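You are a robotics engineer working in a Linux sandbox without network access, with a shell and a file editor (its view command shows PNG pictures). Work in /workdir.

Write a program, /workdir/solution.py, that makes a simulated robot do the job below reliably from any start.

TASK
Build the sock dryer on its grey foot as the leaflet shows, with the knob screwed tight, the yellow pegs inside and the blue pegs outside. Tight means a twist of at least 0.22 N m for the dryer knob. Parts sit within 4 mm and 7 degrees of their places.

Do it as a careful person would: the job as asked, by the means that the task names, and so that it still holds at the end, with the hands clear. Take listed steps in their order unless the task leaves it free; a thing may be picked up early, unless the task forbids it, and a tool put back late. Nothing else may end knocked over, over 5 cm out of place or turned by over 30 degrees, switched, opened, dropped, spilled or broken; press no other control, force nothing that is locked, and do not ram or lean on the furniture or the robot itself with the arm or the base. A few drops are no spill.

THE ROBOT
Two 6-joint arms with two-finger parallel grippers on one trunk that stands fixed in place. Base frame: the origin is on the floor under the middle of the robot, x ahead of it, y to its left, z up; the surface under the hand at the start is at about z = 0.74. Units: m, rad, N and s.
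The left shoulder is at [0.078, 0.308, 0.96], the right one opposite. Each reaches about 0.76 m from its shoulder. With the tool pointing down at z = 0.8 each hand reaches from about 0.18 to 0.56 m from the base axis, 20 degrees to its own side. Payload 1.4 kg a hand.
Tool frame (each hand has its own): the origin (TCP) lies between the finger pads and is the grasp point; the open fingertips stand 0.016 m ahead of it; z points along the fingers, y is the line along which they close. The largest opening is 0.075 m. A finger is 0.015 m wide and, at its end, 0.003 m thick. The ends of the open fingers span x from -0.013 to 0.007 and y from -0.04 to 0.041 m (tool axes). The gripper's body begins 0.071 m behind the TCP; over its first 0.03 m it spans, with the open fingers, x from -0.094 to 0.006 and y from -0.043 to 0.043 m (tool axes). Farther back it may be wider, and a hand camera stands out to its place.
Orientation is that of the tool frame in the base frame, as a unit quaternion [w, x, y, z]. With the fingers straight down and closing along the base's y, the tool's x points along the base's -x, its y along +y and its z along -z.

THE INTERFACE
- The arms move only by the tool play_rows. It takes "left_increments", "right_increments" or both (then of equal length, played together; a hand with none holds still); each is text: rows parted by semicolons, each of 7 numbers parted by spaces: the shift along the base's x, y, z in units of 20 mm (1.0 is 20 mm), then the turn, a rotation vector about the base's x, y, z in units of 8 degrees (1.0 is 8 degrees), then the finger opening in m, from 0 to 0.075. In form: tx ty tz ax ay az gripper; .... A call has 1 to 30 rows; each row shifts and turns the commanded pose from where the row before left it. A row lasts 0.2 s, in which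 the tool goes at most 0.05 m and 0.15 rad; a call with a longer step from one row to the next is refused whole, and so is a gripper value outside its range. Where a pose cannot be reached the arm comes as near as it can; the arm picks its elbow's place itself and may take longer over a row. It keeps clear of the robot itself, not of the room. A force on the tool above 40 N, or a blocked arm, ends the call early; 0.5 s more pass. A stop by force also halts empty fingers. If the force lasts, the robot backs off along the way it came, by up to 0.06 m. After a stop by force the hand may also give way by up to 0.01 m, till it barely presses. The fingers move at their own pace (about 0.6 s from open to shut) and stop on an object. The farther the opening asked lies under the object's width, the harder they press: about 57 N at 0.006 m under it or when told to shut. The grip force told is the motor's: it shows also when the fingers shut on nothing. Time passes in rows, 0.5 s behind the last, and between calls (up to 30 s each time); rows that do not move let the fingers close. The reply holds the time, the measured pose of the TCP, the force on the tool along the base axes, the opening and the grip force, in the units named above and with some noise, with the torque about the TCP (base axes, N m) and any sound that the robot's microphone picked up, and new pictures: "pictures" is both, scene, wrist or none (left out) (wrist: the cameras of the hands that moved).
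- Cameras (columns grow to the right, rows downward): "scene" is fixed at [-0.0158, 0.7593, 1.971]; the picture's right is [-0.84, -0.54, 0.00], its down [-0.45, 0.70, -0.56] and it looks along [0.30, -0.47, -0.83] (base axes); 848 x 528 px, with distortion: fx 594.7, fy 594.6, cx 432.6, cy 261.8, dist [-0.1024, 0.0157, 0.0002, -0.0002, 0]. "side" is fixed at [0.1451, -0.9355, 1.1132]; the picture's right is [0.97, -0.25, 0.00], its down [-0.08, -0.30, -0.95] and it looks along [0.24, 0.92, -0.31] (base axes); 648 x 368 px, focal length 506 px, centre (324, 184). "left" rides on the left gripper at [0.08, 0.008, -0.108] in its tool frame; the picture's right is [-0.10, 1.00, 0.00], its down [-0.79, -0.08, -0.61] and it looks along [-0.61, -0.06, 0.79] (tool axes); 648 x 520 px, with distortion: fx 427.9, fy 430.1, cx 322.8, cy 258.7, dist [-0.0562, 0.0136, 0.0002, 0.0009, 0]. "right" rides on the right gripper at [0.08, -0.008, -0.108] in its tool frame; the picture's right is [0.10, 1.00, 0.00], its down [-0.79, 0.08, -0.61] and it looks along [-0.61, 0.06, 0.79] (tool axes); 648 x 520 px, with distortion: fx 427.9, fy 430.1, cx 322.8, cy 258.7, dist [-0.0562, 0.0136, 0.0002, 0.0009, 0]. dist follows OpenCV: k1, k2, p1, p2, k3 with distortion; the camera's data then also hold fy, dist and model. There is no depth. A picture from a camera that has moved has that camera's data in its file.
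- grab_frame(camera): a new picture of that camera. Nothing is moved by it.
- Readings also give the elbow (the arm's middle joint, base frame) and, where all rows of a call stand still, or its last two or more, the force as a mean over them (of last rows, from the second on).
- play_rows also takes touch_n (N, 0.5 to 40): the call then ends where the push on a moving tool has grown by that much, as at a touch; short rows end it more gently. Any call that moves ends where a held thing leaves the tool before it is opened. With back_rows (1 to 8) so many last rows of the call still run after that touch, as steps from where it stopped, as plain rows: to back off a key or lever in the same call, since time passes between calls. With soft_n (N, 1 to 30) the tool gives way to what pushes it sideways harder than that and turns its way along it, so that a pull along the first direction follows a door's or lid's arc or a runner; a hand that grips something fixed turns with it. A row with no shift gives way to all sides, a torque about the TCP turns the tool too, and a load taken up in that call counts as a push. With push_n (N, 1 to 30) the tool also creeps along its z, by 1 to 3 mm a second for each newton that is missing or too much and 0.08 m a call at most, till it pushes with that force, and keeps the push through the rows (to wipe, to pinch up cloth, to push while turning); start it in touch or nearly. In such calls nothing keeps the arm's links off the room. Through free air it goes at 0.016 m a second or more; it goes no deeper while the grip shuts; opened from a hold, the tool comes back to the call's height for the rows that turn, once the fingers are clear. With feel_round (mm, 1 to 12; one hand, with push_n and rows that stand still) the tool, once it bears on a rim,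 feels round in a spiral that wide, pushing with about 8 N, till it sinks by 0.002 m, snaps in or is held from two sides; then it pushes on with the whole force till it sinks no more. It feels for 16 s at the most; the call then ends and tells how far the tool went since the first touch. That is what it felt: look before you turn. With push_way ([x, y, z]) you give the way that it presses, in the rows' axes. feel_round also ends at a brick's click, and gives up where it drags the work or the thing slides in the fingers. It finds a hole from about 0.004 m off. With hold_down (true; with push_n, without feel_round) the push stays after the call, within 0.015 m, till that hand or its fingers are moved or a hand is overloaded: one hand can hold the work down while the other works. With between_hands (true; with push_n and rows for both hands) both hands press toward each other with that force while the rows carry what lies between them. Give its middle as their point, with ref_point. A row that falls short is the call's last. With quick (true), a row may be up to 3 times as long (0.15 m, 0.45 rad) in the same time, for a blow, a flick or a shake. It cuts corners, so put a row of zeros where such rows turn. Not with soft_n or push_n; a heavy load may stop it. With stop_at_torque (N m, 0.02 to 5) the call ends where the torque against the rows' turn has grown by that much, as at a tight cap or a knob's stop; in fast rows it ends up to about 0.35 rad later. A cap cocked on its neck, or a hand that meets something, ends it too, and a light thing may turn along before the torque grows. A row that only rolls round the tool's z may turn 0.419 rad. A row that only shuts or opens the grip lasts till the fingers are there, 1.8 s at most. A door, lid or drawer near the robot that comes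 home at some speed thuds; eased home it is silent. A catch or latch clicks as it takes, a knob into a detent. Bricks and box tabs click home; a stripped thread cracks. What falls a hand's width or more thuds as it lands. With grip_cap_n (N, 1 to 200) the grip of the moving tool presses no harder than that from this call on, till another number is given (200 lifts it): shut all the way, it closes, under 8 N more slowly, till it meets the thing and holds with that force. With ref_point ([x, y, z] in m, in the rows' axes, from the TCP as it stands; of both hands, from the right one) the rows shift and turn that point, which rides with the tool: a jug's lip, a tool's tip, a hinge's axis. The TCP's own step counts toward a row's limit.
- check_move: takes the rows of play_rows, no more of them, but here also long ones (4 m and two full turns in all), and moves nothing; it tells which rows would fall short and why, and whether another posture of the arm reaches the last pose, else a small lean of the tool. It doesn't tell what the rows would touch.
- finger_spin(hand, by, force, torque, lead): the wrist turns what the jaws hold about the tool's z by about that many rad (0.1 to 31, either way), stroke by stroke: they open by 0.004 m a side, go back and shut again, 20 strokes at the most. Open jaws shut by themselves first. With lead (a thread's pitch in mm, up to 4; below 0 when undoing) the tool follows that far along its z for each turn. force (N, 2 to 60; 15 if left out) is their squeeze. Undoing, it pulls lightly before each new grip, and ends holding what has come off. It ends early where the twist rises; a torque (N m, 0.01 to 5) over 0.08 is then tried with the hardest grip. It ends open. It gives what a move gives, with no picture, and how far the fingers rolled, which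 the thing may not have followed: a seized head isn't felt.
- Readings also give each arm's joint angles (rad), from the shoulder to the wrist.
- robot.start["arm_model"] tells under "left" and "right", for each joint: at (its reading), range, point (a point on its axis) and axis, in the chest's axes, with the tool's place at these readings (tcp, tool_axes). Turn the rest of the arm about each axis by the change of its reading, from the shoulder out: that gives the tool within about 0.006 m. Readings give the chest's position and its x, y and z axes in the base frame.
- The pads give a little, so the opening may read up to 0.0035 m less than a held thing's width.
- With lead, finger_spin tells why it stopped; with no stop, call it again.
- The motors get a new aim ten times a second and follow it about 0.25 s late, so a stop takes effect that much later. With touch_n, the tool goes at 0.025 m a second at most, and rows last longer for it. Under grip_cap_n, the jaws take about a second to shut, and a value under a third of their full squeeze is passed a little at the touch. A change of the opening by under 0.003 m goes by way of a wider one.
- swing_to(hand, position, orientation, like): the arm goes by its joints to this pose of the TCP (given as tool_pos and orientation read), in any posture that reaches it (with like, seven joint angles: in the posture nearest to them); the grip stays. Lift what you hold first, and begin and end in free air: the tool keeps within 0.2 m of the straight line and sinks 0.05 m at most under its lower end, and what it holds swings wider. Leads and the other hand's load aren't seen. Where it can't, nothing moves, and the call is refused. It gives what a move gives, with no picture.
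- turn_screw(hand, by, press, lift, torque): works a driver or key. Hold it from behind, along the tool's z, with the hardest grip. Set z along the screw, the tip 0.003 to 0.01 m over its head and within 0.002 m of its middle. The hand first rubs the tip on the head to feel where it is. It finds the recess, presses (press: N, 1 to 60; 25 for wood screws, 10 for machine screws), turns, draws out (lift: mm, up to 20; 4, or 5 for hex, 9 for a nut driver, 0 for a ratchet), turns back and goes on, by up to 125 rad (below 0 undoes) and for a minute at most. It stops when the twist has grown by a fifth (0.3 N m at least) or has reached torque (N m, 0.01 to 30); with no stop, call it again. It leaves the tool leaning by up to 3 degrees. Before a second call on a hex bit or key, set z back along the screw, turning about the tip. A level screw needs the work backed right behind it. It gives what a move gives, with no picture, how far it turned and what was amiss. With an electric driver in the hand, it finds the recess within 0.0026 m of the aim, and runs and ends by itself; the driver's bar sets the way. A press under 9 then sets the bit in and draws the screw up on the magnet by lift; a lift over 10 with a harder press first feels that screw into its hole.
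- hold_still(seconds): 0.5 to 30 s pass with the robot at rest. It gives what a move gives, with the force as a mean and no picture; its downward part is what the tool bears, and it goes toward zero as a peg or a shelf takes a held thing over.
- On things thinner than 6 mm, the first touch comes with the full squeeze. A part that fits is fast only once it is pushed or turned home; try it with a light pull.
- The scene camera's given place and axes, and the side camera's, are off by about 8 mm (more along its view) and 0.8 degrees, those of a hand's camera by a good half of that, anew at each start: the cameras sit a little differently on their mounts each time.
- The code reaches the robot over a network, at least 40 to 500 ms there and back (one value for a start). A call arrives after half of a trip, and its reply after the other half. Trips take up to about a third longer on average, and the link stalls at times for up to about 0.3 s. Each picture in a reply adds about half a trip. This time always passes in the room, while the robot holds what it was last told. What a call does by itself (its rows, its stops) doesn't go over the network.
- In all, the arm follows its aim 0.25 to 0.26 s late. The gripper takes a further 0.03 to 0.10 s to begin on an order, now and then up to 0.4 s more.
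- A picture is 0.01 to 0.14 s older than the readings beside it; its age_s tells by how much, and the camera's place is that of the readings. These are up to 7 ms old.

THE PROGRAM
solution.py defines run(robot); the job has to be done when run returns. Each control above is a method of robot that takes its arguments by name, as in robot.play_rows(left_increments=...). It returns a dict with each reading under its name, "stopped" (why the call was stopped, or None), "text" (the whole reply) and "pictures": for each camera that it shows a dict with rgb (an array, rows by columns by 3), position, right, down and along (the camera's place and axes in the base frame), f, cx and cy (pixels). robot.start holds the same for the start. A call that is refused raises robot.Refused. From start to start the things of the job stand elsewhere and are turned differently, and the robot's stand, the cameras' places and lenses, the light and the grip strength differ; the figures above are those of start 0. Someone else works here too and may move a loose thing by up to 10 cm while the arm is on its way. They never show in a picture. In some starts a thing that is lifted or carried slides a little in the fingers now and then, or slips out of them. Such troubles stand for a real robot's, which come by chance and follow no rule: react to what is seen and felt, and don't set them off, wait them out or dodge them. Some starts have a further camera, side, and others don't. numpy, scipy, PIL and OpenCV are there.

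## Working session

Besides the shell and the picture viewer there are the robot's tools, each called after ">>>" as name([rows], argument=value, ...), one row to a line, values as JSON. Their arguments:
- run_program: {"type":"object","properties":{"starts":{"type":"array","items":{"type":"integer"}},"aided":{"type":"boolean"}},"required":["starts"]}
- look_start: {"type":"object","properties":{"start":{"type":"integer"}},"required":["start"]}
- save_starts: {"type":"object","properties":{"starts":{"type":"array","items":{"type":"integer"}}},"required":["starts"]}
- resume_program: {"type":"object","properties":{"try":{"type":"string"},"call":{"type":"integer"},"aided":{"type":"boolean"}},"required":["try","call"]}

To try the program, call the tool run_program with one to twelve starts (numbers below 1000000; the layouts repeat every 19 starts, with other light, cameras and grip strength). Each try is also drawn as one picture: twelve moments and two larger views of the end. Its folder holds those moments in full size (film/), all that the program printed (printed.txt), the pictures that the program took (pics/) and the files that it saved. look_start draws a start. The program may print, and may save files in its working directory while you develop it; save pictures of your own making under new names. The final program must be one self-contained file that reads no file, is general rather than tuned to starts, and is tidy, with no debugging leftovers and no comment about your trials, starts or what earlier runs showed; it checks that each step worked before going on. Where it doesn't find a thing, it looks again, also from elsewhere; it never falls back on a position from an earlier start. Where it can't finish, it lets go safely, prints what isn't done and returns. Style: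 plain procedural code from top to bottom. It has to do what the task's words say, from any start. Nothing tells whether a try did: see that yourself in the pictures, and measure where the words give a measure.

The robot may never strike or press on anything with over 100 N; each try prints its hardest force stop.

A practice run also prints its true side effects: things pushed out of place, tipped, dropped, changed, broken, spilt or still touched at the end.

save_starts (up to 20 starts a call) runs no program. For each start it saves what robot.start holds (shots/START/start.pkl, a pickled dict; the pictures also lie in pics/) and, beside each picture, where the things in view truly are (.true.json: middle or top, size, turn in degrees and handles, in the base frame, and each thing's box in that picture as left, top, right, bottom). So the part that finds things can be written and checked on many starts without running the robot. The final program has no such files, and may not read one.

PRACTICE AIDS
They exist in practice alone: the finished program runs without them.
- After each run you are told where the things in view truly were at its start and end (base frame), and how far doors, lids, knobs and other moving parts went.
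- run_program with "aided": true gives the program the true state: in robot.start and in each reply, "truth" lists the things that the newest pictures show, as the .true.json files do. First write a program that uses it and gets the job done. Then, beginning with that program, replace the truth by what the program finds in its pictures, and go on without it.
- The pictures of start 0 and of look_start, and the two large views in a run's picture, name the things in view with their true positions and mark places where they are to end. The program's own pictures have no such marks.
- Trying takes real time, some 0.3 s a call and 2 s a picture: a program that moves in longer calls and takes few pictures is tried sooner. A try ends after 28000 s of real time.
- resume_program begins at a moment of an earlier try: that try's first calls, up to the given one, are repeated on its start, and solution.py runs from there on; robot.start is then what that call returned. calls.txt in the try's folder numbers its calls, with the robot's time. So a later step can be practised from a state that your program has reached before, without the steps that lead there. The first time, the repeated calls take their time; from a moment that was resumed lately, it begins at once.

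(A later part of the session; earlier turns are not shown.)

```bash
cd /workdir && cat src/35_calibrate.py src/40_room.py
```

```text
# ---------------------------------------------------------------- calibrating the arms on things at rest
# Each thing at rest has a mark. All sightings of all marks give the arms' errors and the marks' poses together.

ON_TABLE = np.array([0.05, 0.05, 0.0003, 0.003, 0.003, 0.5])
SIGHTING_NOISE = np.diag(np.repeat([0.0005, 0.003], 3) ** 2)


def middle_of(part):
    return carry(part['T'], part['model']['middle'])


def error_about(point, T, reference):
    """Shift and turn (base axes, about the point) that take the reference pose to T."""
    return twist(shift(-point) @ T @ inv(reference) @ shift(point))


def set_pose(name, T):
    """Moves a thing together with all that rests on it."""
    change = T @ inv(PARTS[name]['T'])
    PARTS[name]['T'] = T
    for other, part in PARTS.items():
        if part['on'] == name:
            set_pose(other, change @ part['T'])


def new_mark(name, doubt=ON_TABLE):
    part = PARTS[name]
    part['mark'] = dict(T=part['T'], first=part['T'], middle=middle_of(part), doubt=doubt)


def sensitivity(hand, q, point):
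    """How a point that rides with the tool shifts and turns with each of the arm's errors."""
    errors, T = HANDS[hand]['errors'], tool_at(hand, q)
    return np.array([error_about(point, tool_at(hand, q, errors + e), T) for e in np.diag(ERROR_SIZES) * 1e-3]).T / 1e-3


def add_sighting(pic, mark, found):
    STATE['sightings'].append(dict(
        hand=pic['hand'], q=pic['q'], seen=inv(pic['tool']) @ found['unbiased'], mark=mark,
        weight=np.linalg.inv(np.linalg.inv(found['information']) + SIGHTING_NOISE),
        slope=sensitivity(pic['hand'], pic['q'], mark['middle'])))


def error_prior(hand):
    """Errors count in units of their usual size; together they leave the TCP near its reading."""
    if 'prior' not in HANDS[hand]:
        places = [(0.3, 0.3, 0.8), (0.5, 0.3, 0.8), (0.35, 0.05, 0.8), (0.3, 0.1, 1.0), (0.3, 0.4, 0.95)]
        postures = [joints(hand, pointing(np.multiply(p, [1, SIDE[hand], 1]), 0, 0.1)) for p in places]
        slopes = np.vstack([sensitivity(hand, q, tool_at(hand, q)[:3, 3])[:3] for q in postures]) / 0.007
        HANDS[hand]['prior'] = np.eye(len(ERROR_SIZES)) + slopes.T @ slopes
    return HANDS[hand]['prior']


def calibrate(rounds=2):
    """Robust least squares over all sightings."""
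    marks = list({id(s['mark']): s['mark'] for s in STATE['sightings']}.values())
    n = len(ERROR_SIZES)
    columns = {'left': np.arange(n), 'right': np.arange(n, 2 * n)}
    columns.update({id(mark): 2 * n + 6 * k + np.arange(6) for k, mark in enumerate(marks)})
    for _ in range(rounds):
        H, g = np.zeros((2 * n + 6 * len(marks),) * 2), np.zeros(2 * n + 6 * len(marks))
        terms = [(columns[h], np.eye(n), error_prior(h), HANDS[h]['errors'] / ERROR_SIZES) for h in SIDE]
        terms += [(columns[id(m)], np.eye(6), np.diag(m['doubt'] ** -2), error_about(m['middle'], m['T'], m['first']))
                  for m in marks]
        for hand in SIDE:
            own = [s for s in STATE['sightings'] if s['hand'] == hand]
            for s, T in zip(own, tool_at(hand, np.reshape([s['q'] for s in own], (-1, 6)))):
                miss = error_about(s['mark']['middle'], T @ s['seen'], s['mark']['T'])
                s['miss'] = np.sqrt(miss @ s['weight'] @ miss)
                terms.append((np.r_[columns[hand], columns[id(s['mark'])]], np.c_[s['slope'], -np.eye(6)],
                              s['weight'] / (1 + (s['miss'] / 4) ** 2), miss))
        for at, J, weight, miss in terms:
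            H[np.ix_(at, at)] += J.T @ weight @ J
            g[at] -= J.T @ weight @ miss
        step = np.linalg.solve(H, g)
        for hand in SIDE:
            HANDS[hand]['errors'] = HANDS[hand]['errors'] + step[columns[hand]] * ERROR_SIZES
        for m in marks:
            m['T'] = shift(m['middle']) @ delta(step[columns[id(m)]]) @ shift(-m['middle']) @ m['T']
    for name, part in PARTS.items():
        if part['mark']:
            set_pose(name, part['mark']['T'])
    for hand, H in HANDS.items():
        take_reading(hand, H['motors'])


# ---------------------------------------------------------------- keeping clear of things
# The hand and what it holds are balls (x, y, z, radius); all else is blocks.

FINGER_ROWS = [(14.5, -5.5, 5, 1.5), (9, -10.5, 4.3, 2), (2, -15, 3.7, 2.6), (-6, -22, 3, 3.3), (-15, -29, 2, 4.5),
               (-26, -37, 0, 6.8), (-39, -46, -3, 9.5), (-54, -56, -6, 12.5)]
FINGER_BALLS = [(x, s * r, z, r) for s in (1, -1) for z, a, b, r in FINGER_ROWS for x in np.linspace(a, b, 4)]
BODY_BALLS = [(x, y, -72, 18) for x in (-78, -54, -30, -8) for y in (-52, -26, 0, 26, 52)]
BODY_BALLS += [(-44, 0, -115, 48), (-44, 0, -165, 46), (80, 0, -113, 24), (45, 0, -113, 17), (15, 0, -113, 18)]
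HAND_BALLS = np.array(FINGER_BALLS + BODY_BALLS) * MM
FINGER_SIDES = np.r_[np.sign(HAND_BALLS[:len(FINGER_BALLS), 1]), np.zeros(len(BODY_BALLS))]
FOREARM_BALLS = np.outer(np.linspace(0, 1, 6), [-0.06, 0, 0.245])
# the table, the wall, the robot's plate, column and shoulders, and the neighbours' things to the left and right
ROOM = np.array([(500, 0, 600, 1500, 500, 740), (1040, 0, 200, 1500, 500, 1800), TRUNK, (0, 0, 60, 0, 800, 1800),
                 (60, 300, 55, 0, 800, 1000), (60, -300, 55, 0, 800, 1000), (500, 950, 600, 300, 500, 800),
                 (500, -910, 600, 300, 500, 840)]) * MM
HOME = {hand: pointing([0.24, 0.46 * s, 0.97], 35 * DEG * s, 0) for hand, s in SIDE.items()}


def stuffing(model):
    """Balls that fill a model."""
    if 'balls' not in model:
        balls = []
        for x, y, hx, hy, z0, z1 in model['blocks']:
            half = np.array([hx, hy if hy > 0 else hx, (z1 - z0) / 2])
            r = min(half.min(), 0.008)
            pitch = max(1.5 * r, 0.17 * min(half[:2]))
            grid = np.stack(np.meshgrid(*[np.linspace(r - h, h - r, int(np.ceil(2 * (h - r) / pitch - 0.2)) + 1)
                                          for h in half]), -1).reshape(-1, 3)
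            if hy <= 0:
                out = norm(grid[:, :2])
                grid = (grid * np.c_[np.tile(np.minimum(1, (hx - r) / (out + 1e-9))[:, None], 2), np.ones(len(out))])[out >= -hy]
            balls.append(np.c_[grid + [x, y, (z0 + z1) / 2], np.full(len(grid), r)])
        model['balls'] = np.vstack(balls)
    return model['balls']


def gripper_balls(T, opening):
    """Centres and radii of the gripper's balls at the tool poses T."""
    spread = np.multiply.outer(np.asarray(opening) / 2, FINGER_SIDES)[..., None] * [0, 1, 0]
    return carry(T, HAND_BALLS[:, :3] + spread), HAND_BALLS[:, 3]


def load_balls(name, T):
    balls = stuffing(PARTS[name]['model'])
    return carry(T, balls[:, :3]), balls[:, 3]


def together(*sets):
    return np.concatenate([s[0] for s in sets], -2), np.concatenate([s[1] for s in sets])


def arm_balls(hand, q, T, opening):
    return together(gripper_balls(T, opening), (carry(links(hand, q)[1], FOREARM_BALLS), np.full(len(FOREARM_BALLS), 0.05)))


def present_balls(hand, q):
    """The arm at the joint angles q, with its present opening and load."""
    H, T = HANDS[hand], tool_at(hand, q)
    balls = arm_balls(hand, q, T, H['width'])
    return together(balls, load_balls(H['holds'], T @ H['grasp'])) if H['holds'] else balls


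def block_distance(blocks, points):
    best = np.full(points.shape[:-1], 9.0)
    for x, y, hx, hy, z0, z1 in blocks:
        dx, dy, c = points[..., 0] - x, points[..., 1] - y, np.abs(points[..., 2] - (z0 + z1) / 2) - (z1 - z0) / 2
        if hy > 0:
            a, b = np.abs(dx) - hx, np.abs(dy) - hy
        else:
            a = np.hypot(dx, dy) - hx
            b = -hy - hx - a if hy < 0 else a * 0 - 1
        outside = np.sqrt(np.maximum(a, 0) ** 2 + np.maximum(b, 0) ** 2 + np.maximum(c, 0) ** 2)
        best = np.minimum(best, outside + np.minimum(np.maximum(np.maximum(a, b), c), 0))
    return best


def gap_to(balls, model, T):
    """For each pose, the gap between the balls and a thing; gaps over 5 cm all count the same."""
    centres, radii = balls
    gaps = np.full(centres.shape[:-1], 0.05)
    near = ((centres - carry(T, model['middle'])) ** 2).sum(-1) < (model['size'] + 0.05 + radii) ** 2
    if near.any():
        gaps[near] = block_distance(model['blocks'], carry(inv(T), centres[near])) - np.broadcast_to(radii, near.shape)[near]
    return np.minimum(gaps.min(-1), 0.05)


def gap_between(balls, others):
    """The same for two sets of balls."""
    (a, ra), (b, rb) = balls, others
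    square = (a * a).sum(-1)[..., :, None] + (b * b).sum(-1)[..., None, :] - 2 * a @ np.swapaxes(b, -1, -2)
    return np.minimum((np.sqrt(np.maximum(square, 0)) - ra[:, None] - rb).min((-1, -2)), 0.05)


def clearance(balls, ignore=(), room=ROOM):
    gaps = [gap_to(balls, part['model'], part['T']) for name, part in PARTS.items()
            if name not in ignore and part['state'] != 'held']
    return np.min(gaps + [(block_distance(room, balls[0]) - balls[1]).min(-1, initial=0.05)], 0)


def gap_to_other_hand(hand, balls):
    """The robot wants more room between its own arms than the balls say."""
    return gap_between(balls, present_balls(OTHER[hand], HANDS[OTHER[hand]]['q'])) - 0.004


def travel_gap(hand, q):
    balls = present_balls(hand, q)
    return np.minimum(clearance(balls), gap_to_other_hand(hand, balls))


def route(hand, goal, margin):
    """Corners of a free joint path to the goal, from a road map whose edges are checked when needed."""
    ends = np.array([HANDS[hand]['q'], goal])
    end_gaps, end_places = travel_gap(hand, ends), tool_at(hand, ends)[:, :3, 3]

    def free(q):
        away = norm(tool_at(hand, q)[:, None, :3, 3] - end_places)
        return travel_gap(hand, q) >= np.minimum(margin, (end_gaps - 0.0015 + 8 * margin * away).min(1))

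    def open_way(a, b):
        return free(np.linspace(a, b, int(np.abs((b - a) * JOINT_REACH).sum() / 0.014) + 3)).all()

    if open_way(*ends):
        return list(ends)
    random = STATE['random']
    nodes = ends[0] + np.clip(random.uniform(-0.3, 1.3, (260, 1)), 0, 1) * (ends[1] - ends[0])
    nodes += random.normal(size=(260, 6)) * [0.3, 0.3, 0.3, 0.35, 0.2, 0.2] * random.uniform(0.1, 1.6, (260, 1))
    nodes = nodes[slack(nodes) > 0.04]
    nodes = np.vstack([ends, nodes[free(nodes)]])
    lengths = norm((nodes[:, None] - nodes) * JOINT_REACH) + 0.04
    passed = set()
    for _ in range(250):
        total, before = dijkstra(lengths, indices=1, return_predecessors=True)
        if total[0] > 50:
            return None
        way = [0]
        while way[-1] != 1:
            way.append(before[way[-1]])
        for a, b in zip(way, way[1:]):
            if (a, b) not in passed and not open_way(nodes[a], nodes[b]):
                lengths[a, b] = lengths[b, a] = 99
                break
            passed.add((a, b))
        else:
            return list(nodes[way])
    return None


def travel(hand, T, may_park=True):
    """Takes the tool to the pose T by a free way; an idle hand that is in the way is parked first."""
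    goal, other = joints_for(hand, T), OTHER[hand]
    if slack(goal) < 0:
        raise Trouble('out of reach')
    may_park = may_park and not HANDS[other]['holds'] and not parked(other)
    corners = None
    if not may_park or gap_to_other_hand(hand, present_balls(hand, goal)) > 0.012:
        corners = route(hand, goal, 0.022)
    if corners is None and may_park:
        park(other)
    for margin in (0.022, 0.012, 0.005):
        corners = corners or route(hand, goal, margin)
    if corners is None:
        raise Trouble('no free way')
    legs = [paced(hand, leg, 0.026 if HANDS[hand]['holds'] else 0.036) for leg in zip(corners, corners[1:])]
    stopped = follow({hand: np.vstack([np.vstack([leg, leg[-1]]) for leg in legs])})
    if stopped:
        raise Trouble('stopped on the way: %s' % stopped)


def parked(hand):
    return norm(tool(hand)[:3, 3] - HOME[hand][:3, 3]) < 0.03


def park(hand):
    if not parked(hand):
        travel(hand, HOME[hand], may_park=False)


JOINT_REACH = np.array([0.45, 0.45, 0.4, 0.3, 0.22, 0.12])
```

```bash
cd /workdir && cat src/50_find.py
```

```text
# ---------------------------------------------------------------- finding things

CELL = 0.005
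GRID = np.stack(np.meshgrid(np.arange(0.15, 0.84, CELL), np.arange(-0.64, 0.66, CELL), indexing='ij'), -1)
ROUGH = [0.04, 0.04, 0.025, 0.07, 0.07, 0.15]
FINE = [0.006, 0.006, 0.002, 0.012, 0.012, 0.12]


def lying(kind, pose, height):
    """A resting pose with the model's middle over the origin at this height (mm)."""
    return shift(UP * height * MM) @ pose @ shift(-MODELS[kind]['middle'])


def turns(count, period=2 * np.pi):
    return turn(2, np.arange(count) * period / count)


def either_way(poses):
    return [turn(2, yaw * DEG) @ T for T in poses for yaw in (-3, 3, 177, 183)]


SQUARE = list(turns(8, np.pi / 2))
AS_LAID_OUT = dict(
    foot=SQUARE, dish=[EYE], hub=SQUARE, knob=[EYE], block=SQUARE, stand=either_way([EYE]), rack=[EYE], leaflet=[EYE],
    arm=either_way([lying('arm', turn(0, np.pi / 2), 9), lying('arm', turn(0, -np.pi / 2), 9),
                    lying('arm', turn(1, 11 * DEG), 6.4), lying('arm', EYE, 19.5)]))
FALLEN = dict(
    arm=either_way([lying('arm', turn(0, np.pi), 14.5)]), hub=[lying('hub', T @ turn(0, np.pi), 11) for T in SQUARE],
    knob=[lying('knob', turn(0, np.pi), 9.5)], post=either_way([lying('post', turn(1, np.pi / 2), 8)]),
    **{colour: either_way([lying(colour, turn(1, 92.5 * DEG) @ turn(2, np.pi / 2), 5.9), lying(colour, turn(1, 83 * DEG), 7.6)])
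       for colour in ('yellow', 'blue')})
# What gives a kind away from above: colours, their height, and patches (x, y, hx, hy) of them; hy = 0 is a disc.
CUES = dict(foot=([PLAIN], 0.018, [(0, 0, 66, 0)]), dish=([TEAL], 0.01, [(0, 0, 114, 0)]), hub=([TEAL], 0.014, [(0, 0, 28, 0)]),
            knob=([TEAL], 0.009, [(0, 0, 20, 0)]), block=([WOOD], 0.025, [(0, 0, 42, 0)]), arm=([PLAIN], 0.016, [(0, 0, 54, 9)]),
            stand=([YELLOW, BLUE], 0.075, [(*T[:2, 3] / MM, 11, 8) for T in STAND_PLACES]),
            rack=([WOOD], 0.014, [(0, s * 30, 90, 7) for s in (1, -1)]), leaflet=([PLAIN], 0.002, [(12, 0, 12, 213)]),
            post=([PLAIN], 0.012, [(0, 0, 100, 8)]), yellow=([YELLOW], 0.008, [(0, 0, 30, 7)]), blue=([BLUE], 0.008, [(0, 0, 30, 7)]))


def add_part(name, kind, T, on=None):
    state = 'fixed' if kind in ('stand', 'rack', 'block', 'leaflet') else 'loose'
    PARTS[name] = dict(kind=kind, model=MODELS[kind], T=T, on=on, state=state, mark=None)


def riders(name):
    return [other for other, part in PARTS.items() if part['on'] == name and part['state'] == 'loose']


def appearance(name):
    """The drawing to fit for a thing, and the things in it: the stand has its pegs' heads, the block its post."""
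    part = PARTS[name]
    others = riders(name) if part['kind'] in ('stand', 'block') else []
    return joined(part['model'], [(HEADS.get(PARTS[o]['kind'], PARTS[o]['model']), inv(part['T']) @ PARTS[o]['T'])
                                  for o in others]), [name, *others]


def as_laid_out(kind):
    if kind == 'leaflet':
        return dict(MODELS[kind], solids=[])
    if kind == 'stand':
        return joined(MODELS[kind], [(HEADS[colour], T) for colour, T in zip(STAND_PEGS, STAND_PLACES)])
    return joined(MODELS[kind], [(MODELS['post'], POST_IN_BLOCK)] if kind == 'block' else [])


def covers_for(pic, middle, size, leave_out=(), margin=0.8 * MM):
    """All that may hide a thing of this size from the camera."""
    eye = pic['T'][:3, 3]
    way = middle - eye
    covers = own_covers(pic) + [(gripper_solids(pic['other_width']), pic['other_tool'], 0.003)]
    for name, part in PARTS.items():
        to = middle_of(part) - eye
        along = np.clip(to @ way / (way @ way), 0, 1)
        if name not in leave_out and norm(to - along * way) < part['model']['size'] + size + 0.005:
            covers.append((part['model']['solids'], part['T'], margin))
    return covers


def from_above(pictures, colours, height):
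    """How much of the colours the pictures show at each cell of the grid, and how often the cell was seen."""
    points = np.c_[GRID.reshape(-1, 2), np.full(GRID[..., 0].size, height)]
    total, count = np.zeros(len(points)), np.zeros(len(points))
    for pic in pictures:
        covers = own_covers(pic, 3 * MM) + [(p['model']['solids'], p['T'], 0.008 if name == 'leaflet' else 0.003)
                                            for name, p in PARTS.items() if name != 'rack' and p['on'] != 'stand']
        uv, seen = in_view(pic, points, covers)
        total[seen] += np.max([colour_at(pic, colour, uv[seen]) for colour in colours], 0)
        count += seen
    return (total / np.maximum(count, 1)).reshape(GRID.shape[:2]), count.reshape(GRID.shape[:2])


def proposals(pictures, cue, level=TABLE):
    """Places where the pictures show the cue with other colours round it: (match, pose), the best first."""
    colours, height, patches = cue
    amount, count = from_above(pictures, colours, level + height)
    reach = int(max(np.hypot(abs(x) + hx, abs(y) + hy) for x, y, hx, hy in patches) * MM / CELL) + 8
    cells = np.stack(np.meshgrid(*[np.arange(-reach, reach + 1) * CELL] * 2, [0], indexing='ij'), -1)[:, :, 0]
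    blocks = np.array([(*patch, -999, 999) for patch in patches]) * MM
    yaws = np.arange(-90, 90, 6) * DEG if patches[0][3] else np.zeros(1)
    seen = (count > 0).astype(np.float32)
    matches = []
    for yaw in yaws:
        local = cells @ turn(2, yaw)[:3, :3]
        out = block_distance(blocks, local)
        inside, around = out < 0.001, (out > 0.007) & (out < 0.02 + 0.1 * height)
        if patches[0][3] > 100:
            around &= local[..., 0] < 0.015
        match = 0
        for sign, area in ((1, inside), (-1, around)):
            kernel = (area / area.sum()).astype(np.float32)
            known = cv2.filter2D(seen, -1, kernel, borderType=cv2.BORDER_CONSTANT)
            match = match + sign * cv2.filter2D(amount.astype(np.float32), -1, kernel, borderType=cv2.BORDER_CONSTANT) / (0.25 + 0.75 * known)
        matches.append(match)
    best, which = np.max(matches, 0), np.argmax(matches, 0)
    peaks = np.argwhere((best >= cv2.dilate(best, np.ones((7, 7), np.uint8))) & (best > 0.22))
    return sorted([(best[i, j], shift([*GRID[i, j], level]) @ turn(2, yaws[which[i, j]])) for i, j in peaks], key=lambda p: -p[0])


def range_to(pic, point):
    return norm(point - pic['T'][:3, 3])


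def at_height(pic, T, point, height):
    """Slides a pose along the line of sight till its point (part frame) is at this height."""
    at = carry(T, point)
    way = at - pic['T'][:3, 3]
    return shift(way * (height - at[2]) / min(way[2], -0.05)) @ T


def track(pic, model, guess, doubt, reach, leave_out=()):
    """Fits a drawing that is expected within reach (m) of the guess."""
    middle = carry(guess, model['middle'])
    covers = covers_for(pic, middle, model['size'] + reach, leave_out)
    best = scan(pic, model, [guess], int(min(reach * pic['f'] / range_to(pic, middle), 70)) + 2, covers)
    if not best:
        return dict(T=guess, score=0, count=0, shown=0)
    return fit(pic, model, guess, shift(middle), doubt, covers, best[0][1], (10, 8, 6, 4, 3, 2, 2) if reach > 0.02 else (6, 4, 3, 2, 2))


def best_views(pictures, model, T, leave_out=()):
    """The pictures that show a good share of the thing, the best first."""
    middle, points = carry(T, model['middle']), carry(T, model['edges'][::3, :3])
    shares = [in_view(pic, points, covers_for(pic, middle, model['size'], leave_out))[1].mean() for pic in pictures]
    order = np.argsort([range_to(pic, middle) - 0.6 * share for pic, share in zip(pictures, shares)])
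    return [pictures[k] for k in order if shares[k] > 0.35]


def identify(pictures, model, place, rests, rough=False, leave_out=()):
    """Tries the resting poses at a place. Gives how well the pictures bear out the best, its pose and its fits."""
    views = best_views(pictures, model, place @ rests[0], leave_out)[:9 if rough else 4]
    doubt = ROUGH if rough else FINE
    best = (0, None, [])
    for pic in views[:2]:
        middle = carry(place @ rests[0], model['middle'])
        covers = covers_for(pic, middle, model['size'] + 0.02, leave_out)
        reach = int(min((0.04 if rough else 0.018) * pic['f'] / range_to(pic, middle), 60))
        tried = [(*hit, rest) for rest in rests for hit in scan(pic, model, [place @ rest], reach, covers)]
        for _, T, rest in sorted(tried, key=lambda t: -t[0])[:3]:
            T = at_height(pic, T, model['middle'], carry(place @ rest, model['middle'])[2])
            first = fit(pic, model, T, shift(carry(T, model['middle'])), doubt, covers, None, (10, 8, 6, 4, 3, 2))
            if first['score'] < 0.35:
                continue
            base = first['T'] @ inv(rest)
            T = shift([*base[:2, 3], place[2, 3]]) @ turn(2, heading(base)) @ rest
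            fits = [(view, track(view, model, T, doubt, 0.05 if rough else 0.006, leave_out)) for view in views]
            support = sum(f['score'] * f['shown'] for _, f in fits) / (30 + sum(f['shown'] for _, f in fits))
            best = max(best, (support, T, fits), key=lambda b: b[0])
        if best[0] > 0.7:
            break
    return best


def note(name, T, fits, doubt=ON_TABLE):
    """Takes a thing's new place and lets its sightings count in the calibration."""
    set_pose(name, T)
    new_mark(name, doubt)
    for pic, found in fits:
        if found['score'] > 0.55 and found['count'] > 30:
            add_sighting(pic, PARTS[name]['mark'], found)


def names_of(kind):
    return [name for name, part in PARTS.items() if part['kind'] == kind]


def missing():
    return [kind for kind, wanted in WANTED.items() if len(names_of(kind)) < wanted]


def forget(name):
    for other in [other for other, part in PARTS.items() if part['on'] == name]:
        forget(other)
    del PARTS[name]


def taken(model, T):
    """Whether a known thing fills the place of this one."""
    balls = stuffing(model)
    return clearance((carry(T, balls[:, :3]), balls[:, 3])) < -0.007


def discover(pictures, kind, sure, first_time):
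    """Adds the missing things of a kind. At first all lie as laid out; later they may have fallen, also into the dish."""
    rough = first_time and kind in ('foot', 'dish', 'stand')
    rests = AS_LAID_OUT.get(kind, []) + ([] if first_time else FALLEN.get(kind, []))
    groups = [[pic] for pic in pictures] if rough else [pictures]
    places = [p for group in groups for p in proposals(group, CUES[kind])[:10]]
    if kind in FALLEN and 'dish' in PARTS and not first_time:
        dish = PARTS['dish']['T']
        places += [p for p in proposals(pictures, CUES[kind], dish[2, 3] + 0.0032) if norm((p[1] - dish)[:2, 3]) < 0.11]
    doubtful = []
    for _, place in sorted(places, key=lambda p: -p[0])[:4 + 2 * WANTED[kind]] if rests else []:
        if kind in missing() and all(norm(middle_of(PARTS[o]) - place[:3, 3]) > 0.03 for o in names_of(kind)):
            found = identify(pictures, as_laid_out(kind), place, rests, rough)
            if found[0] > 0.65:
                enter(pictures, kind, found, rough)
            elif found[0] > sure:
                doubtful.append(found)
    for found in sorted(doubtful, key=lambda f: -f[0]):
        enter(pictures, kind, found, rough)


def enter(pictures, kind, found, rough):
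    support, T, fits = found
    if kind not in missing() or kind in FALLEN and taken(MODELS[kind], T):
        return
    name = kind if WANTED[kind] == 1 else next(kind + str(k) for k in range(9) if kind + str(k) not in PARTS)
    add_part(name, kind, T)
    PARTS[name]['support'] = support
    note(name, T, [] if kind == 'leaflet' else fits)
    if kind == 'block':
        add_part('post', 'post', T @ POST_IN_BLOCK, on=name)
    if kind == 'stand':
        for k, (colour, place) in enumerate(zip(STAND_PEGS, STAND_PLACES)):
            add_part(colour + str(k), colour, T @ place, on=name)
    calibrate(8 if rough else 2)
    for pic in pictures:
        place_camera(pic)


# The large things come first: they calibrate the arms for the small ones.
WANTED = dict(foot=1, dish=1, stand=1, block=1, leaflet=1, hub=1, knob=1, rack=1, arm=4, post=1, yellow=4, blue=4)


def discover_all(pictures, sure, first_time):
    for kind in WANTED:
        if kind in missing():
            discover(pictures, kind, sure, first_time)


# ---------------------------------------------------------------- looking

SURVEY = [((0.23, 0.38, 0.96), -70, 0), ((0.29, 0.17, 1.0), -30, -2), ((0.36, 0.16, 0.97), -15, 14),
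          ((0.36, 0.42, 0.98), 5, 12), ((0.24, 0.22, 0.96), 70, 0)]


def view_merit(hand, T, points, leave_out):
    """The share of the points that the hand's camera would see from the tool pose T."""
    pic = dict(HANDS[hand]['lens'], tool=T, T=T @ HANDS[hand]['mount'], width=OPEN,
               other_tool=tool(OTHER[hand]), other_width=HANDS[OTHER[hand]]['width'])
    middle = points.mean(0)
    return in_view(pic, points, covers_for(pic, middle, norm(points - middle).max(), leave_out, 0.003))[1].mean()


def viewpoint(hand, points, near, far, leave_out=(), liking=lambda sight: -0.3 * sight[:, 2]):
    """A free tool pose from which the camera sees the points well, and its merit. liking judges lines of sight."""
    random, count, middle = STATE['random'], 1500, points.mean(0)
    R = pointing(np.zeros((count, 3)), random.uniform(-np.pi, np.pi, count), random.uniform(-30, 50, count) * DEG)
    R = R @ turn(0, random.normal(0, 0.15, count))
    rays = unit(np.c_[random.uniform(-0.12, 0.12, count), random.uniform(-0.35, 0.1, count), np.ones(count)])
    poses = shift(middle - carry(R @ HANDS[hand]['mount'] @ shift(rays * random.uniform(near, far, (count, 1))), np.zeros(3))) @ R
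    poses[0] = tool(hand)
    q = joints_for(hand, poses, 2)
    way = middle - (poses @ HANDS[hand]['mount'])[:, :3, 3]
    merit = liking(unit(way)) - 1.5 * norm(way) - 0.25 * norm((q - HANDS[hand]['q']) * JOINT_REACH) + np.minimum(slack(q), 0.25)
    best = np.nonzero(slack(q) > 0.08)[0]
    best = best[np.argsort(-merit[best])[:200]]
    if len(best):
        balls = arm_balls(hand, q[best], poses[best], OPEN)
        best = best[np.minimum(clearance(balls), gap_to_other_hand(hand, balls)) > 0.028][:40]
    return max([(merit[k] + 2 * view_merit(hand, poses[k], points, leave_out), poses[k]) for k in best],
               key=lambda v: v[0], default=(-9, None))


def free_hands():
    return [hand for hand in SIDE if not HANDS[hand]['holds']]


def picture_of(points, near=0.2, far=0.36, leave_out=(), **options):
    """Takes a picture of the points with the free hand that can see them best."""
    views = [(*viewpoint(hand, points, near, far, leave_out, **options), hand) for hand in free_hands()]
    _, T, hand = max(views, key=lambda v: v[0])
    if T is None:
        raise Trouble('no place to look from')
    if norm(twist(inv(tool(hand)) @ T)) > 0.01:
        travel(hand, T)
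    if HANDS[hand]['opening'] < OPEN:
        fingers(hand, OPEN)
    return take_picture(hand)


def next_to_see(pictures, kind, near, tried):
    """Points round the likeliest place of a missing thing: where its colour shows, or where no picture has looked."""
    colours, height, _ = CUES[kind]
    amount, count = from_above(pictures, colours, TABLE + height)
    points = np.dstack([GRID, np.full(count.shape, TABLE + height)])
    bare = clearance((points.reshape(-1, 1, 3) + UP * 0.004, np.zeros(1))).reshape(count.shape) > 0.004
    bare &= (GRID[..., 0] > 0.165) & (GRID[..., 0] < 0.76) & (np.abs(GRID[..., 1]) < 0.56)
    interest = cv2.GaussianBlur(bare * (amount * 5 + (count == 0)), (0, 0), 0.04 / CELL)
    interest *= 1 / (1 + (norm(GRID - near[:2]) / (0.6 if near[2] == 0 else 0.12)) ** 2)
    for place in tried:
        interest *= 1 - 0.9 * np.exp(-0.5 * (norm(GRID - place) / 0.06) ** 2)
    tried.append(GRID.reshape(-1, 2)[interest.argmax()])
    return points[::3, ::3][(bare & (norm(GRID - tried[-1]) < 0.09))[::3, ::3]]


def search(pictures, near=(0.35, 0, 0), first_time=False):
    """Looks from one place after another till all things are known."""
    tried = []
    for attempt in range(12):
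        if pictures:
            discover_all(pictures, 0.65 if attempt < 3 else 0.55 if attempt < 7 else 0.47, first_time)
        if not missing():
            return
        try:
            pictures.append(picture_of(next_to_see(pictures, missing()[0], np.array(near), tried), 0.24, 0.4))
        except Trouble as trouble:
            print('look:', trouble)
    raise Trouble('not found: ' + ', '.join(missing()))


def survey(robot):
    """Both hands look over the table from a few places high above it."""
    pictures = [take_picture(hand, robot.start['pictures'][hand]) for hand in SIDE]
    for position, yaw, lean in SURVEY:
        poses = {hand: pointing(np.multiply(position, [1, s, 1]), yaw * s * DEG, lean * DEG) for hand, s in SIDE.items()}
        if follow({hand: paced(hand, straight(hand, poses[hand])) for hand in SIDE}):
            raise Trouble('stopped while looking round')
        pictures += [take_picture(hand) for hand in SIDE]
    for hand in SIDE:
        own = [pic for pic in pictures if pic['hand'] == hand]
        learn_table_colour(hand, own)
        learn_mount(hand, own[:4])
        HANDS[hand]['lens'] = own[0]
    search([place_camera(pic) for pic in pictures], first_time=True)
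```

```bash
cd /workdir && cat src/60_plan.py
```

```text
# ---------------------------------------------------------------- choosing grips

STANDOFF = 0.045
FINGER_GAP = 0.006
HOVER = 0.016
STROKE = 110 * DEG


def grips_about(centre, closing, width, depths, cost=0.0, placing=True, step=10):
    """Grips from all round one closing line, as rows: tool pose in the part's frame, width, cost, fit for placing."""
    y = np.array(closing, float)
    down = -UP if abs(y[2]) < 0.5 else np.array([0, 1.0, 0])
    rows = []
    for angle in np.arange(0, 360, step) * DEG:
        z = np.cos(angle) * down + np.sin(angle) * np.cross(down, y)
        rows += [(frame(np.cross(y, z), y, z, (centre - depth * z) * MM), width * MM, cost + 0.04 * depth, placing) for depth in depths]
    return rows


def list_grips(kind):
    X, Y = np.eye(3)[:2]
    all_round = turns(24)[:, :3, 0]
    if kind == 'foot':
        return [g for y in all_round for g in grips_about(UP * 35, y, 34, [7])]
    if kind == 'dish':
        return [g for y in all_round for g in grips_about(UP * 16, y, 46.3, [7])]
    if kind == 'knob':
        return [g for y in all_round for g in grips_about(UP * 8, y, 40, [11.5, 13])]
    if kind == 'hub':
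        return ([g for y in all_round for g in grips_about(UP * 12, y, 56, [7, 12])] +
                [g for x in all_round[3::6] for s in (1, -1) for g in grips_about(UP * 11 + 20 * x, s * UP, 22, [9], 1, False, 15)])
    if kind == 'post':
        return [g for y in (X, Y, -X, -Y) for z, cost in ((166, 0), (150, 0.3), (105, 0.5), (50, 0.8))
                for g in grips_about(UP * z, y, 16, [4, 11], cost, step=6)]
    if kind == 'arm':
        return ([g for x in (14, 24, 34, 47, 64, 85) for s in (1, -1)
                 for g in grips_about(X * x + UP * 5, s * Y, 18, [6, 10, 13], 0.012 * abs(x - 26))] +
                [g for x, cost in ((14, 0.1), (25, 0), (64, 0), (96, 0.4)) for s in (1, -1)
                 for g in grips_about(X * x + UP * 5, s * UP, 10, [9.5, 13], cost, False)])
    return ([g for z in (7, 8.5, 10) for s in (1, -1) for g in grips_about(UP * z, s * X, 22, [10, 13], 0.15 * (z - 7), step=5)] +
            [g for z in (7, 8.5) for s in (1, -1) for g in grips_about(UP * z, s * Y, 14, [10, 13], 0.15 * (z - 7))] +
            [g for y, width in ((X, 15.5), (-X, 15.5), (Y, 9), (-Y, 9)) for z in (-8, -30)
             for g in grips_about(UP * z, y, width - (z < -20) * abs(y[0]) * 2.5, [8, 13], 0.6, False, 15)])


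# For each kind: how deep it goes into its place, the point that goes in first, and the tool's best lean for that.
FITS = dict(foot=(0, (0, 0, 0), 0), dish=(0.0335, (0, 0, 0), 5), post=(0.036, (0, 0, 0), 12), hub=(0.037, (0, 0, 0), 15),
            arm=(0.02, (0, 0, -0.02), 15), knob=(0.005, (0, 0, 0), 20),
            yellow=(0.052, (0, 0, -0.052), 25), blue=(0.052, (0, 0, -0.052), 25))


def grips(kind):
    """The grips that leave the fingers clear of the part itself."""
    model = MODELS[kind]
    if 'grips' not in model:
        poses, widths, costs, placing = (np.array(column) for column in zip(*list_grips(kind)))
        clear = np.min([gap_to(gripper_balls(poses @ shift(-UP * back), widths + 2 * FINGER_GAP), model, EYE)
                        for back in (0, 0.02, STANDOFF)], 0) > 0.0018
        lean = np.arctan2(-poses[:, 2, 0], -poses[:, 2, 2]) / DEG
        placing &= (lean > -25) & (lean < 66)
        extra = np.where(placing, 0.5 * ((lean - FITS[kind][2]) / 25) ** 2, np.inf)
        model['grips'] = dict(pose=poses[clear], width=widths[clear], cost=costs[clear], placing=extra[clear])
    return model['grips']


def reach_cost(hand, poses):
    """poses: for each choice, the key poses of the tool. Gives the cost of reaching them, and the joint angles."""
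    q = joints_for(hand, poses, 2)
    room = slack(q).min(-1)
    return np.where(room > 0.05, 4 * np.maximum(0.3 - room, 0), np.inf), q


def stance_costs(hand, poses, openings, costs, ignore, count=300, least=0.0018):
    """Adds the costs of reach and of tight room to the cheapest choices; all others become infinite."""
    total = np.full(len(poses), np.inf)
    some = np.nonzero(np.isfinite(costs))[0]
    reach, q = reach_cost(hand, poses[some])
    order = np.argsort(costs[some] + reach)[:np.isfinite(reach).sum()]
    for first in range(0, len(order), count):
        k = order[first:first + count]
        gap = clearance(arm_balls(hand, q[k], poses[some[k]], openings[some[k], None]), ignore).min(1)
        total[some[k]] = np.where(gap > least, costs[some[k]] + reach[k] + 60 * np.maximum(0.006 - gap, 0), np.inf)
        if np.isfinite(total).sum() > count / 3:
            break
    return total


def lift_for(name):
    """How far a thing has to go straight up before it is free."""
    return dict(stand=0.066, block=0.055).get(PARTS[name]['on'], 0.004 if name == 'foot' else 0.04)


def taking_costs(hand, name, T, costs, count=300):
    """The cost of each grip for taking a thing up from the pose T, or setting it down there."""
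    table = grips(PARTS[name]['kind'])
    at = T @ table['pose']
    keys = np.stack([at, at @ shift(-UP * 0.02), at @ shift(-UP * STANDOFF), shift(UP * lift_for(name)) @ at], 1)
    costs = np.where(at[:, 2, 2] < -0.2, costs + 0.5 * (1 + at[:, 2, 2]), np.inf)
    return stance_costs(hand, keys, table['width'] + 2 * FINGER_GAP, costs, [name], count)


def placing_costs(hand, name, poses, widths, costs, goals, count=300, least=0.0018):
    """The cost of each grip (rows) for fitting the thing at each goal (columns)."""
    at = (np.array(goals)[None] @ poses[:, None]).reshape(-1, 4, 4)
    over = shift(UP * (FITS[PARTS[name]['kind']][0] + HOVER)) @ at
    keys = [at, at @ shift(-UP * 0.035), over]
    if PARTS[name]['kind'] == 'knob':
        keys += [goals[0] @ turn(2, -angle) @ inv(goals[0]) @ at for angle in (STROKE / 2, STROKE)]
    keys = np.stack(keys, 1)
    total = stance_costs(hand, keys, np.repeat(widths + 0.008, len(goals)), np.repeat(costs, len(goals)), [name], count, least)
    return total.reshape(len(poses), len(goals))


def plan_direct(name, goals, T=None):
    """The best way to take a thing and fit it with one grip: cost, hand, the grip's number, the goal's number."""
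    table, T = grips(PARTS[name]['kind']), PARTS[name]['T'] if T is None else T
    best = (np.inf, None, None, None)
    for hand in SIDE:
        costs = taking_costs(hand, name, T, table['cost'] + table['placing'] + PARTS[name].get('failed', 0), 600)
        some = np.argsort(costs)[:min(np.isfinite(costs).sum(), 4000 // len(goals))]
        if len(some):
            total = placing_costs(hand, name, table['pose'][some], table['width'][some], costs[some], goals)
            k, goal = np.unravel_index(total.argmin(), total.shape)
            best = min(best, (total.min(), hand, some[k], goal), key=lambda b: b[0])
    return best


def spread_choice(costs, poses, count):
    """The cheapest grips, leaving out near twins."""
    chosen = []
    for k in np.argsort(costs)[:np.isfinite(costs).sum()]:
        if len(chosen) < count and all(np.abs(poses[k] - poses[j])[:3] .dot([1, 1, 1, 30]).max() > 0.25 for j in chosen):
            chosen.append(k)
    return np.array(chosen, int)


def plan_meeting(name, giver, held, held_width, takes, take_costs, tries=3):
    """Where the other hand can take a thing over: cost, the taker's grip number, the thing's pose."""
    table, taker, random = grips(PARTS[name]['kind']), OTHER[giver], STATE['random']
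    backs = shift(-UP * np.array([[0], [0.02], [STANDOFF]]))
    giving = gripper_balls(held @ backs, held_width + 2 * FINGER_GAP)
    taking = gripper_balls(table['pose'][takes, None] @ backs, table['width'][takes, None] + 2 * FINGER_GAP)
    gaps = np.minimum(gap_between(taking, (giving[0][0], giving[1])).min(1), gap_between((taking[0][:, :1], taking[1]), giving).min(1))
    costs = np.where(gaps > 0.012, take_costs + 25 * np.maximum(0.03 - gaps, 0), np.inf)
    count = 1500
    best = (np.inf, None, None)
    for k in np.argsort(costs)[:min(np.isfinite(costs).sum(), tries)]:
        R = turn(2, random.uniform(-np.pi, np.pi, count)) @ turn(1, np.pi - random.uniform(0, 1.5, count))
        T = R @ turn(2, random.uniform(-np.pi, np.pi, count)) @ inv(held)
        T = T[(T @ table['pose'][takes[k]])[:, 2, 2] < 0.1]
        T = shift(random.uniform([0.26, -0.22, 0.83], [0.5, 0.25, 1.05], (len(T), 3))) @ T
        keys = {giver: (T @ held)[:, None] @ backs[::2], taker: (T @ table['pose'][takes[k]])[:, None] @ backs[::2]}
        reach = {hand: reach_cost(hand, keys[hand]) for hand in SIDE}
        total = costs[k] + reach[giver][0] + reach[taker][0] + 2 * (T[:, 2, 3] - 0.83)
        some = np.argsort(total)[:min(np.isfinite(total).sum(), 60)]
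        if len(some):
            balls = {hand: arm_balls(hand, reach[hand][1][some], keys[hand][some], 0.04) for hand in SIDE}
            wrists = [(b[0][:, 0, -len(FOREARM_BALLS) - 5:], b[1][-len(FOREARM_BALLS) - 5:]) for b in balls.values()]
            gap = np.min([clearance(b, [name]).min(1) for b in balls.values()] +
                         [clearance(load_balls(name, T[some]), [name]), gap_between(*wrists) + 0.01], 0)
            total = np.where(gap > 0.025, total[some], np.inf)
            best = min(best, (total.min(), takes[k], T[some[total.argmin()]]), key=lambda b: b[0])
    return best


def takers(hand, name, goals):
    """Grips with which a hand could fit the thing, and their costs."""
    table = grips(PARTS[name]['kind'])
    some = np.nonzero(np.isfinite(table['placing']))[0]
    costs = placing_costs(hand, name, table['pose'][some], table['width'][some], (table['cost'] + table['placing'])[some],
                          goals[::1 + len(goals) // 9], 900).min(1)
    chosen = spread_choice(costs, table['pose'][some], 40)
    return some[chosen], costs[chosen]


def plan_hand_over(name, goals):
    """The best way to take a thing with one hand and fit it with the other: cost, the first hand, its grip's number."""
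    table = grips(PARTS[name]['kind'])
    best = (np.inf, None, None)
    for giver in SIDE:
        costs = taking_costs(giver, name, PARTS[name]['T'], table['cost'] + PARTS[name].get('failed', 0))
        gives = spread_choice(costs, table['pose'], 14)
        takes, take_costs = takers(OTHER[giver], name, goals) if len(gives) else ([], [])
        for k in gives if len(takes) else []:
            if costs[k] + take_costs.min() < best[0]:
                meeting = plan_meeting(name, giver, table['pose'][k], table['width'][k], takes, take_costs)
                best = min(best, (costs[k] + meeting[0], giver, k), key=lambda b: b[0])
    return best


# ---------------------------------------------------------------- where the parts belong

SOCKET_FLOOR = 0.016


def places_for(kind):
    """The free places for a part of this kind, as (thing it goes on, its pose in that thing's frame)."""
    if kind == 'dish':
        return [('foot', shift(UP * 0.0185) @ T) for T in turns(24)]
    if kind == 'post':
        return [('foot', shift(UP * SOCKET_FLOOR) @ T) for T in turns(4)]
    if kind == 'hub':
        return [('post', shift(UP * 0.177) @ T) for T in turns(4)]
    if kind == 'knob':
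        return [('hub', shift(UP * 0.032) @ T) for T in turns(24)]
    if kind == 'arm':
        places = [('hub', T @ shift([0.0181, 0, 0.022])) for T in turns(4)]
    else:
        places = [(arm, shift([SLOTS[kind == 'blue'], 0, 0.01]) @ T) for arm in names_of('arm') for T in turns(2)]
    filled = [PARTS[name]['T'][:3, 3] for name in names_of(kind) if PARTS[name]['state'] == 'fitted']
    return [(on, seat) for on, seat in places if all(norm((PARTS[on]['T'] @ seat)[:3, 3] - p) > 0.015 for p in filled)]


def goals_for(kind):
    return [PARTS[on]['T'] @ seat for on, seat in places_for(kind)]
```

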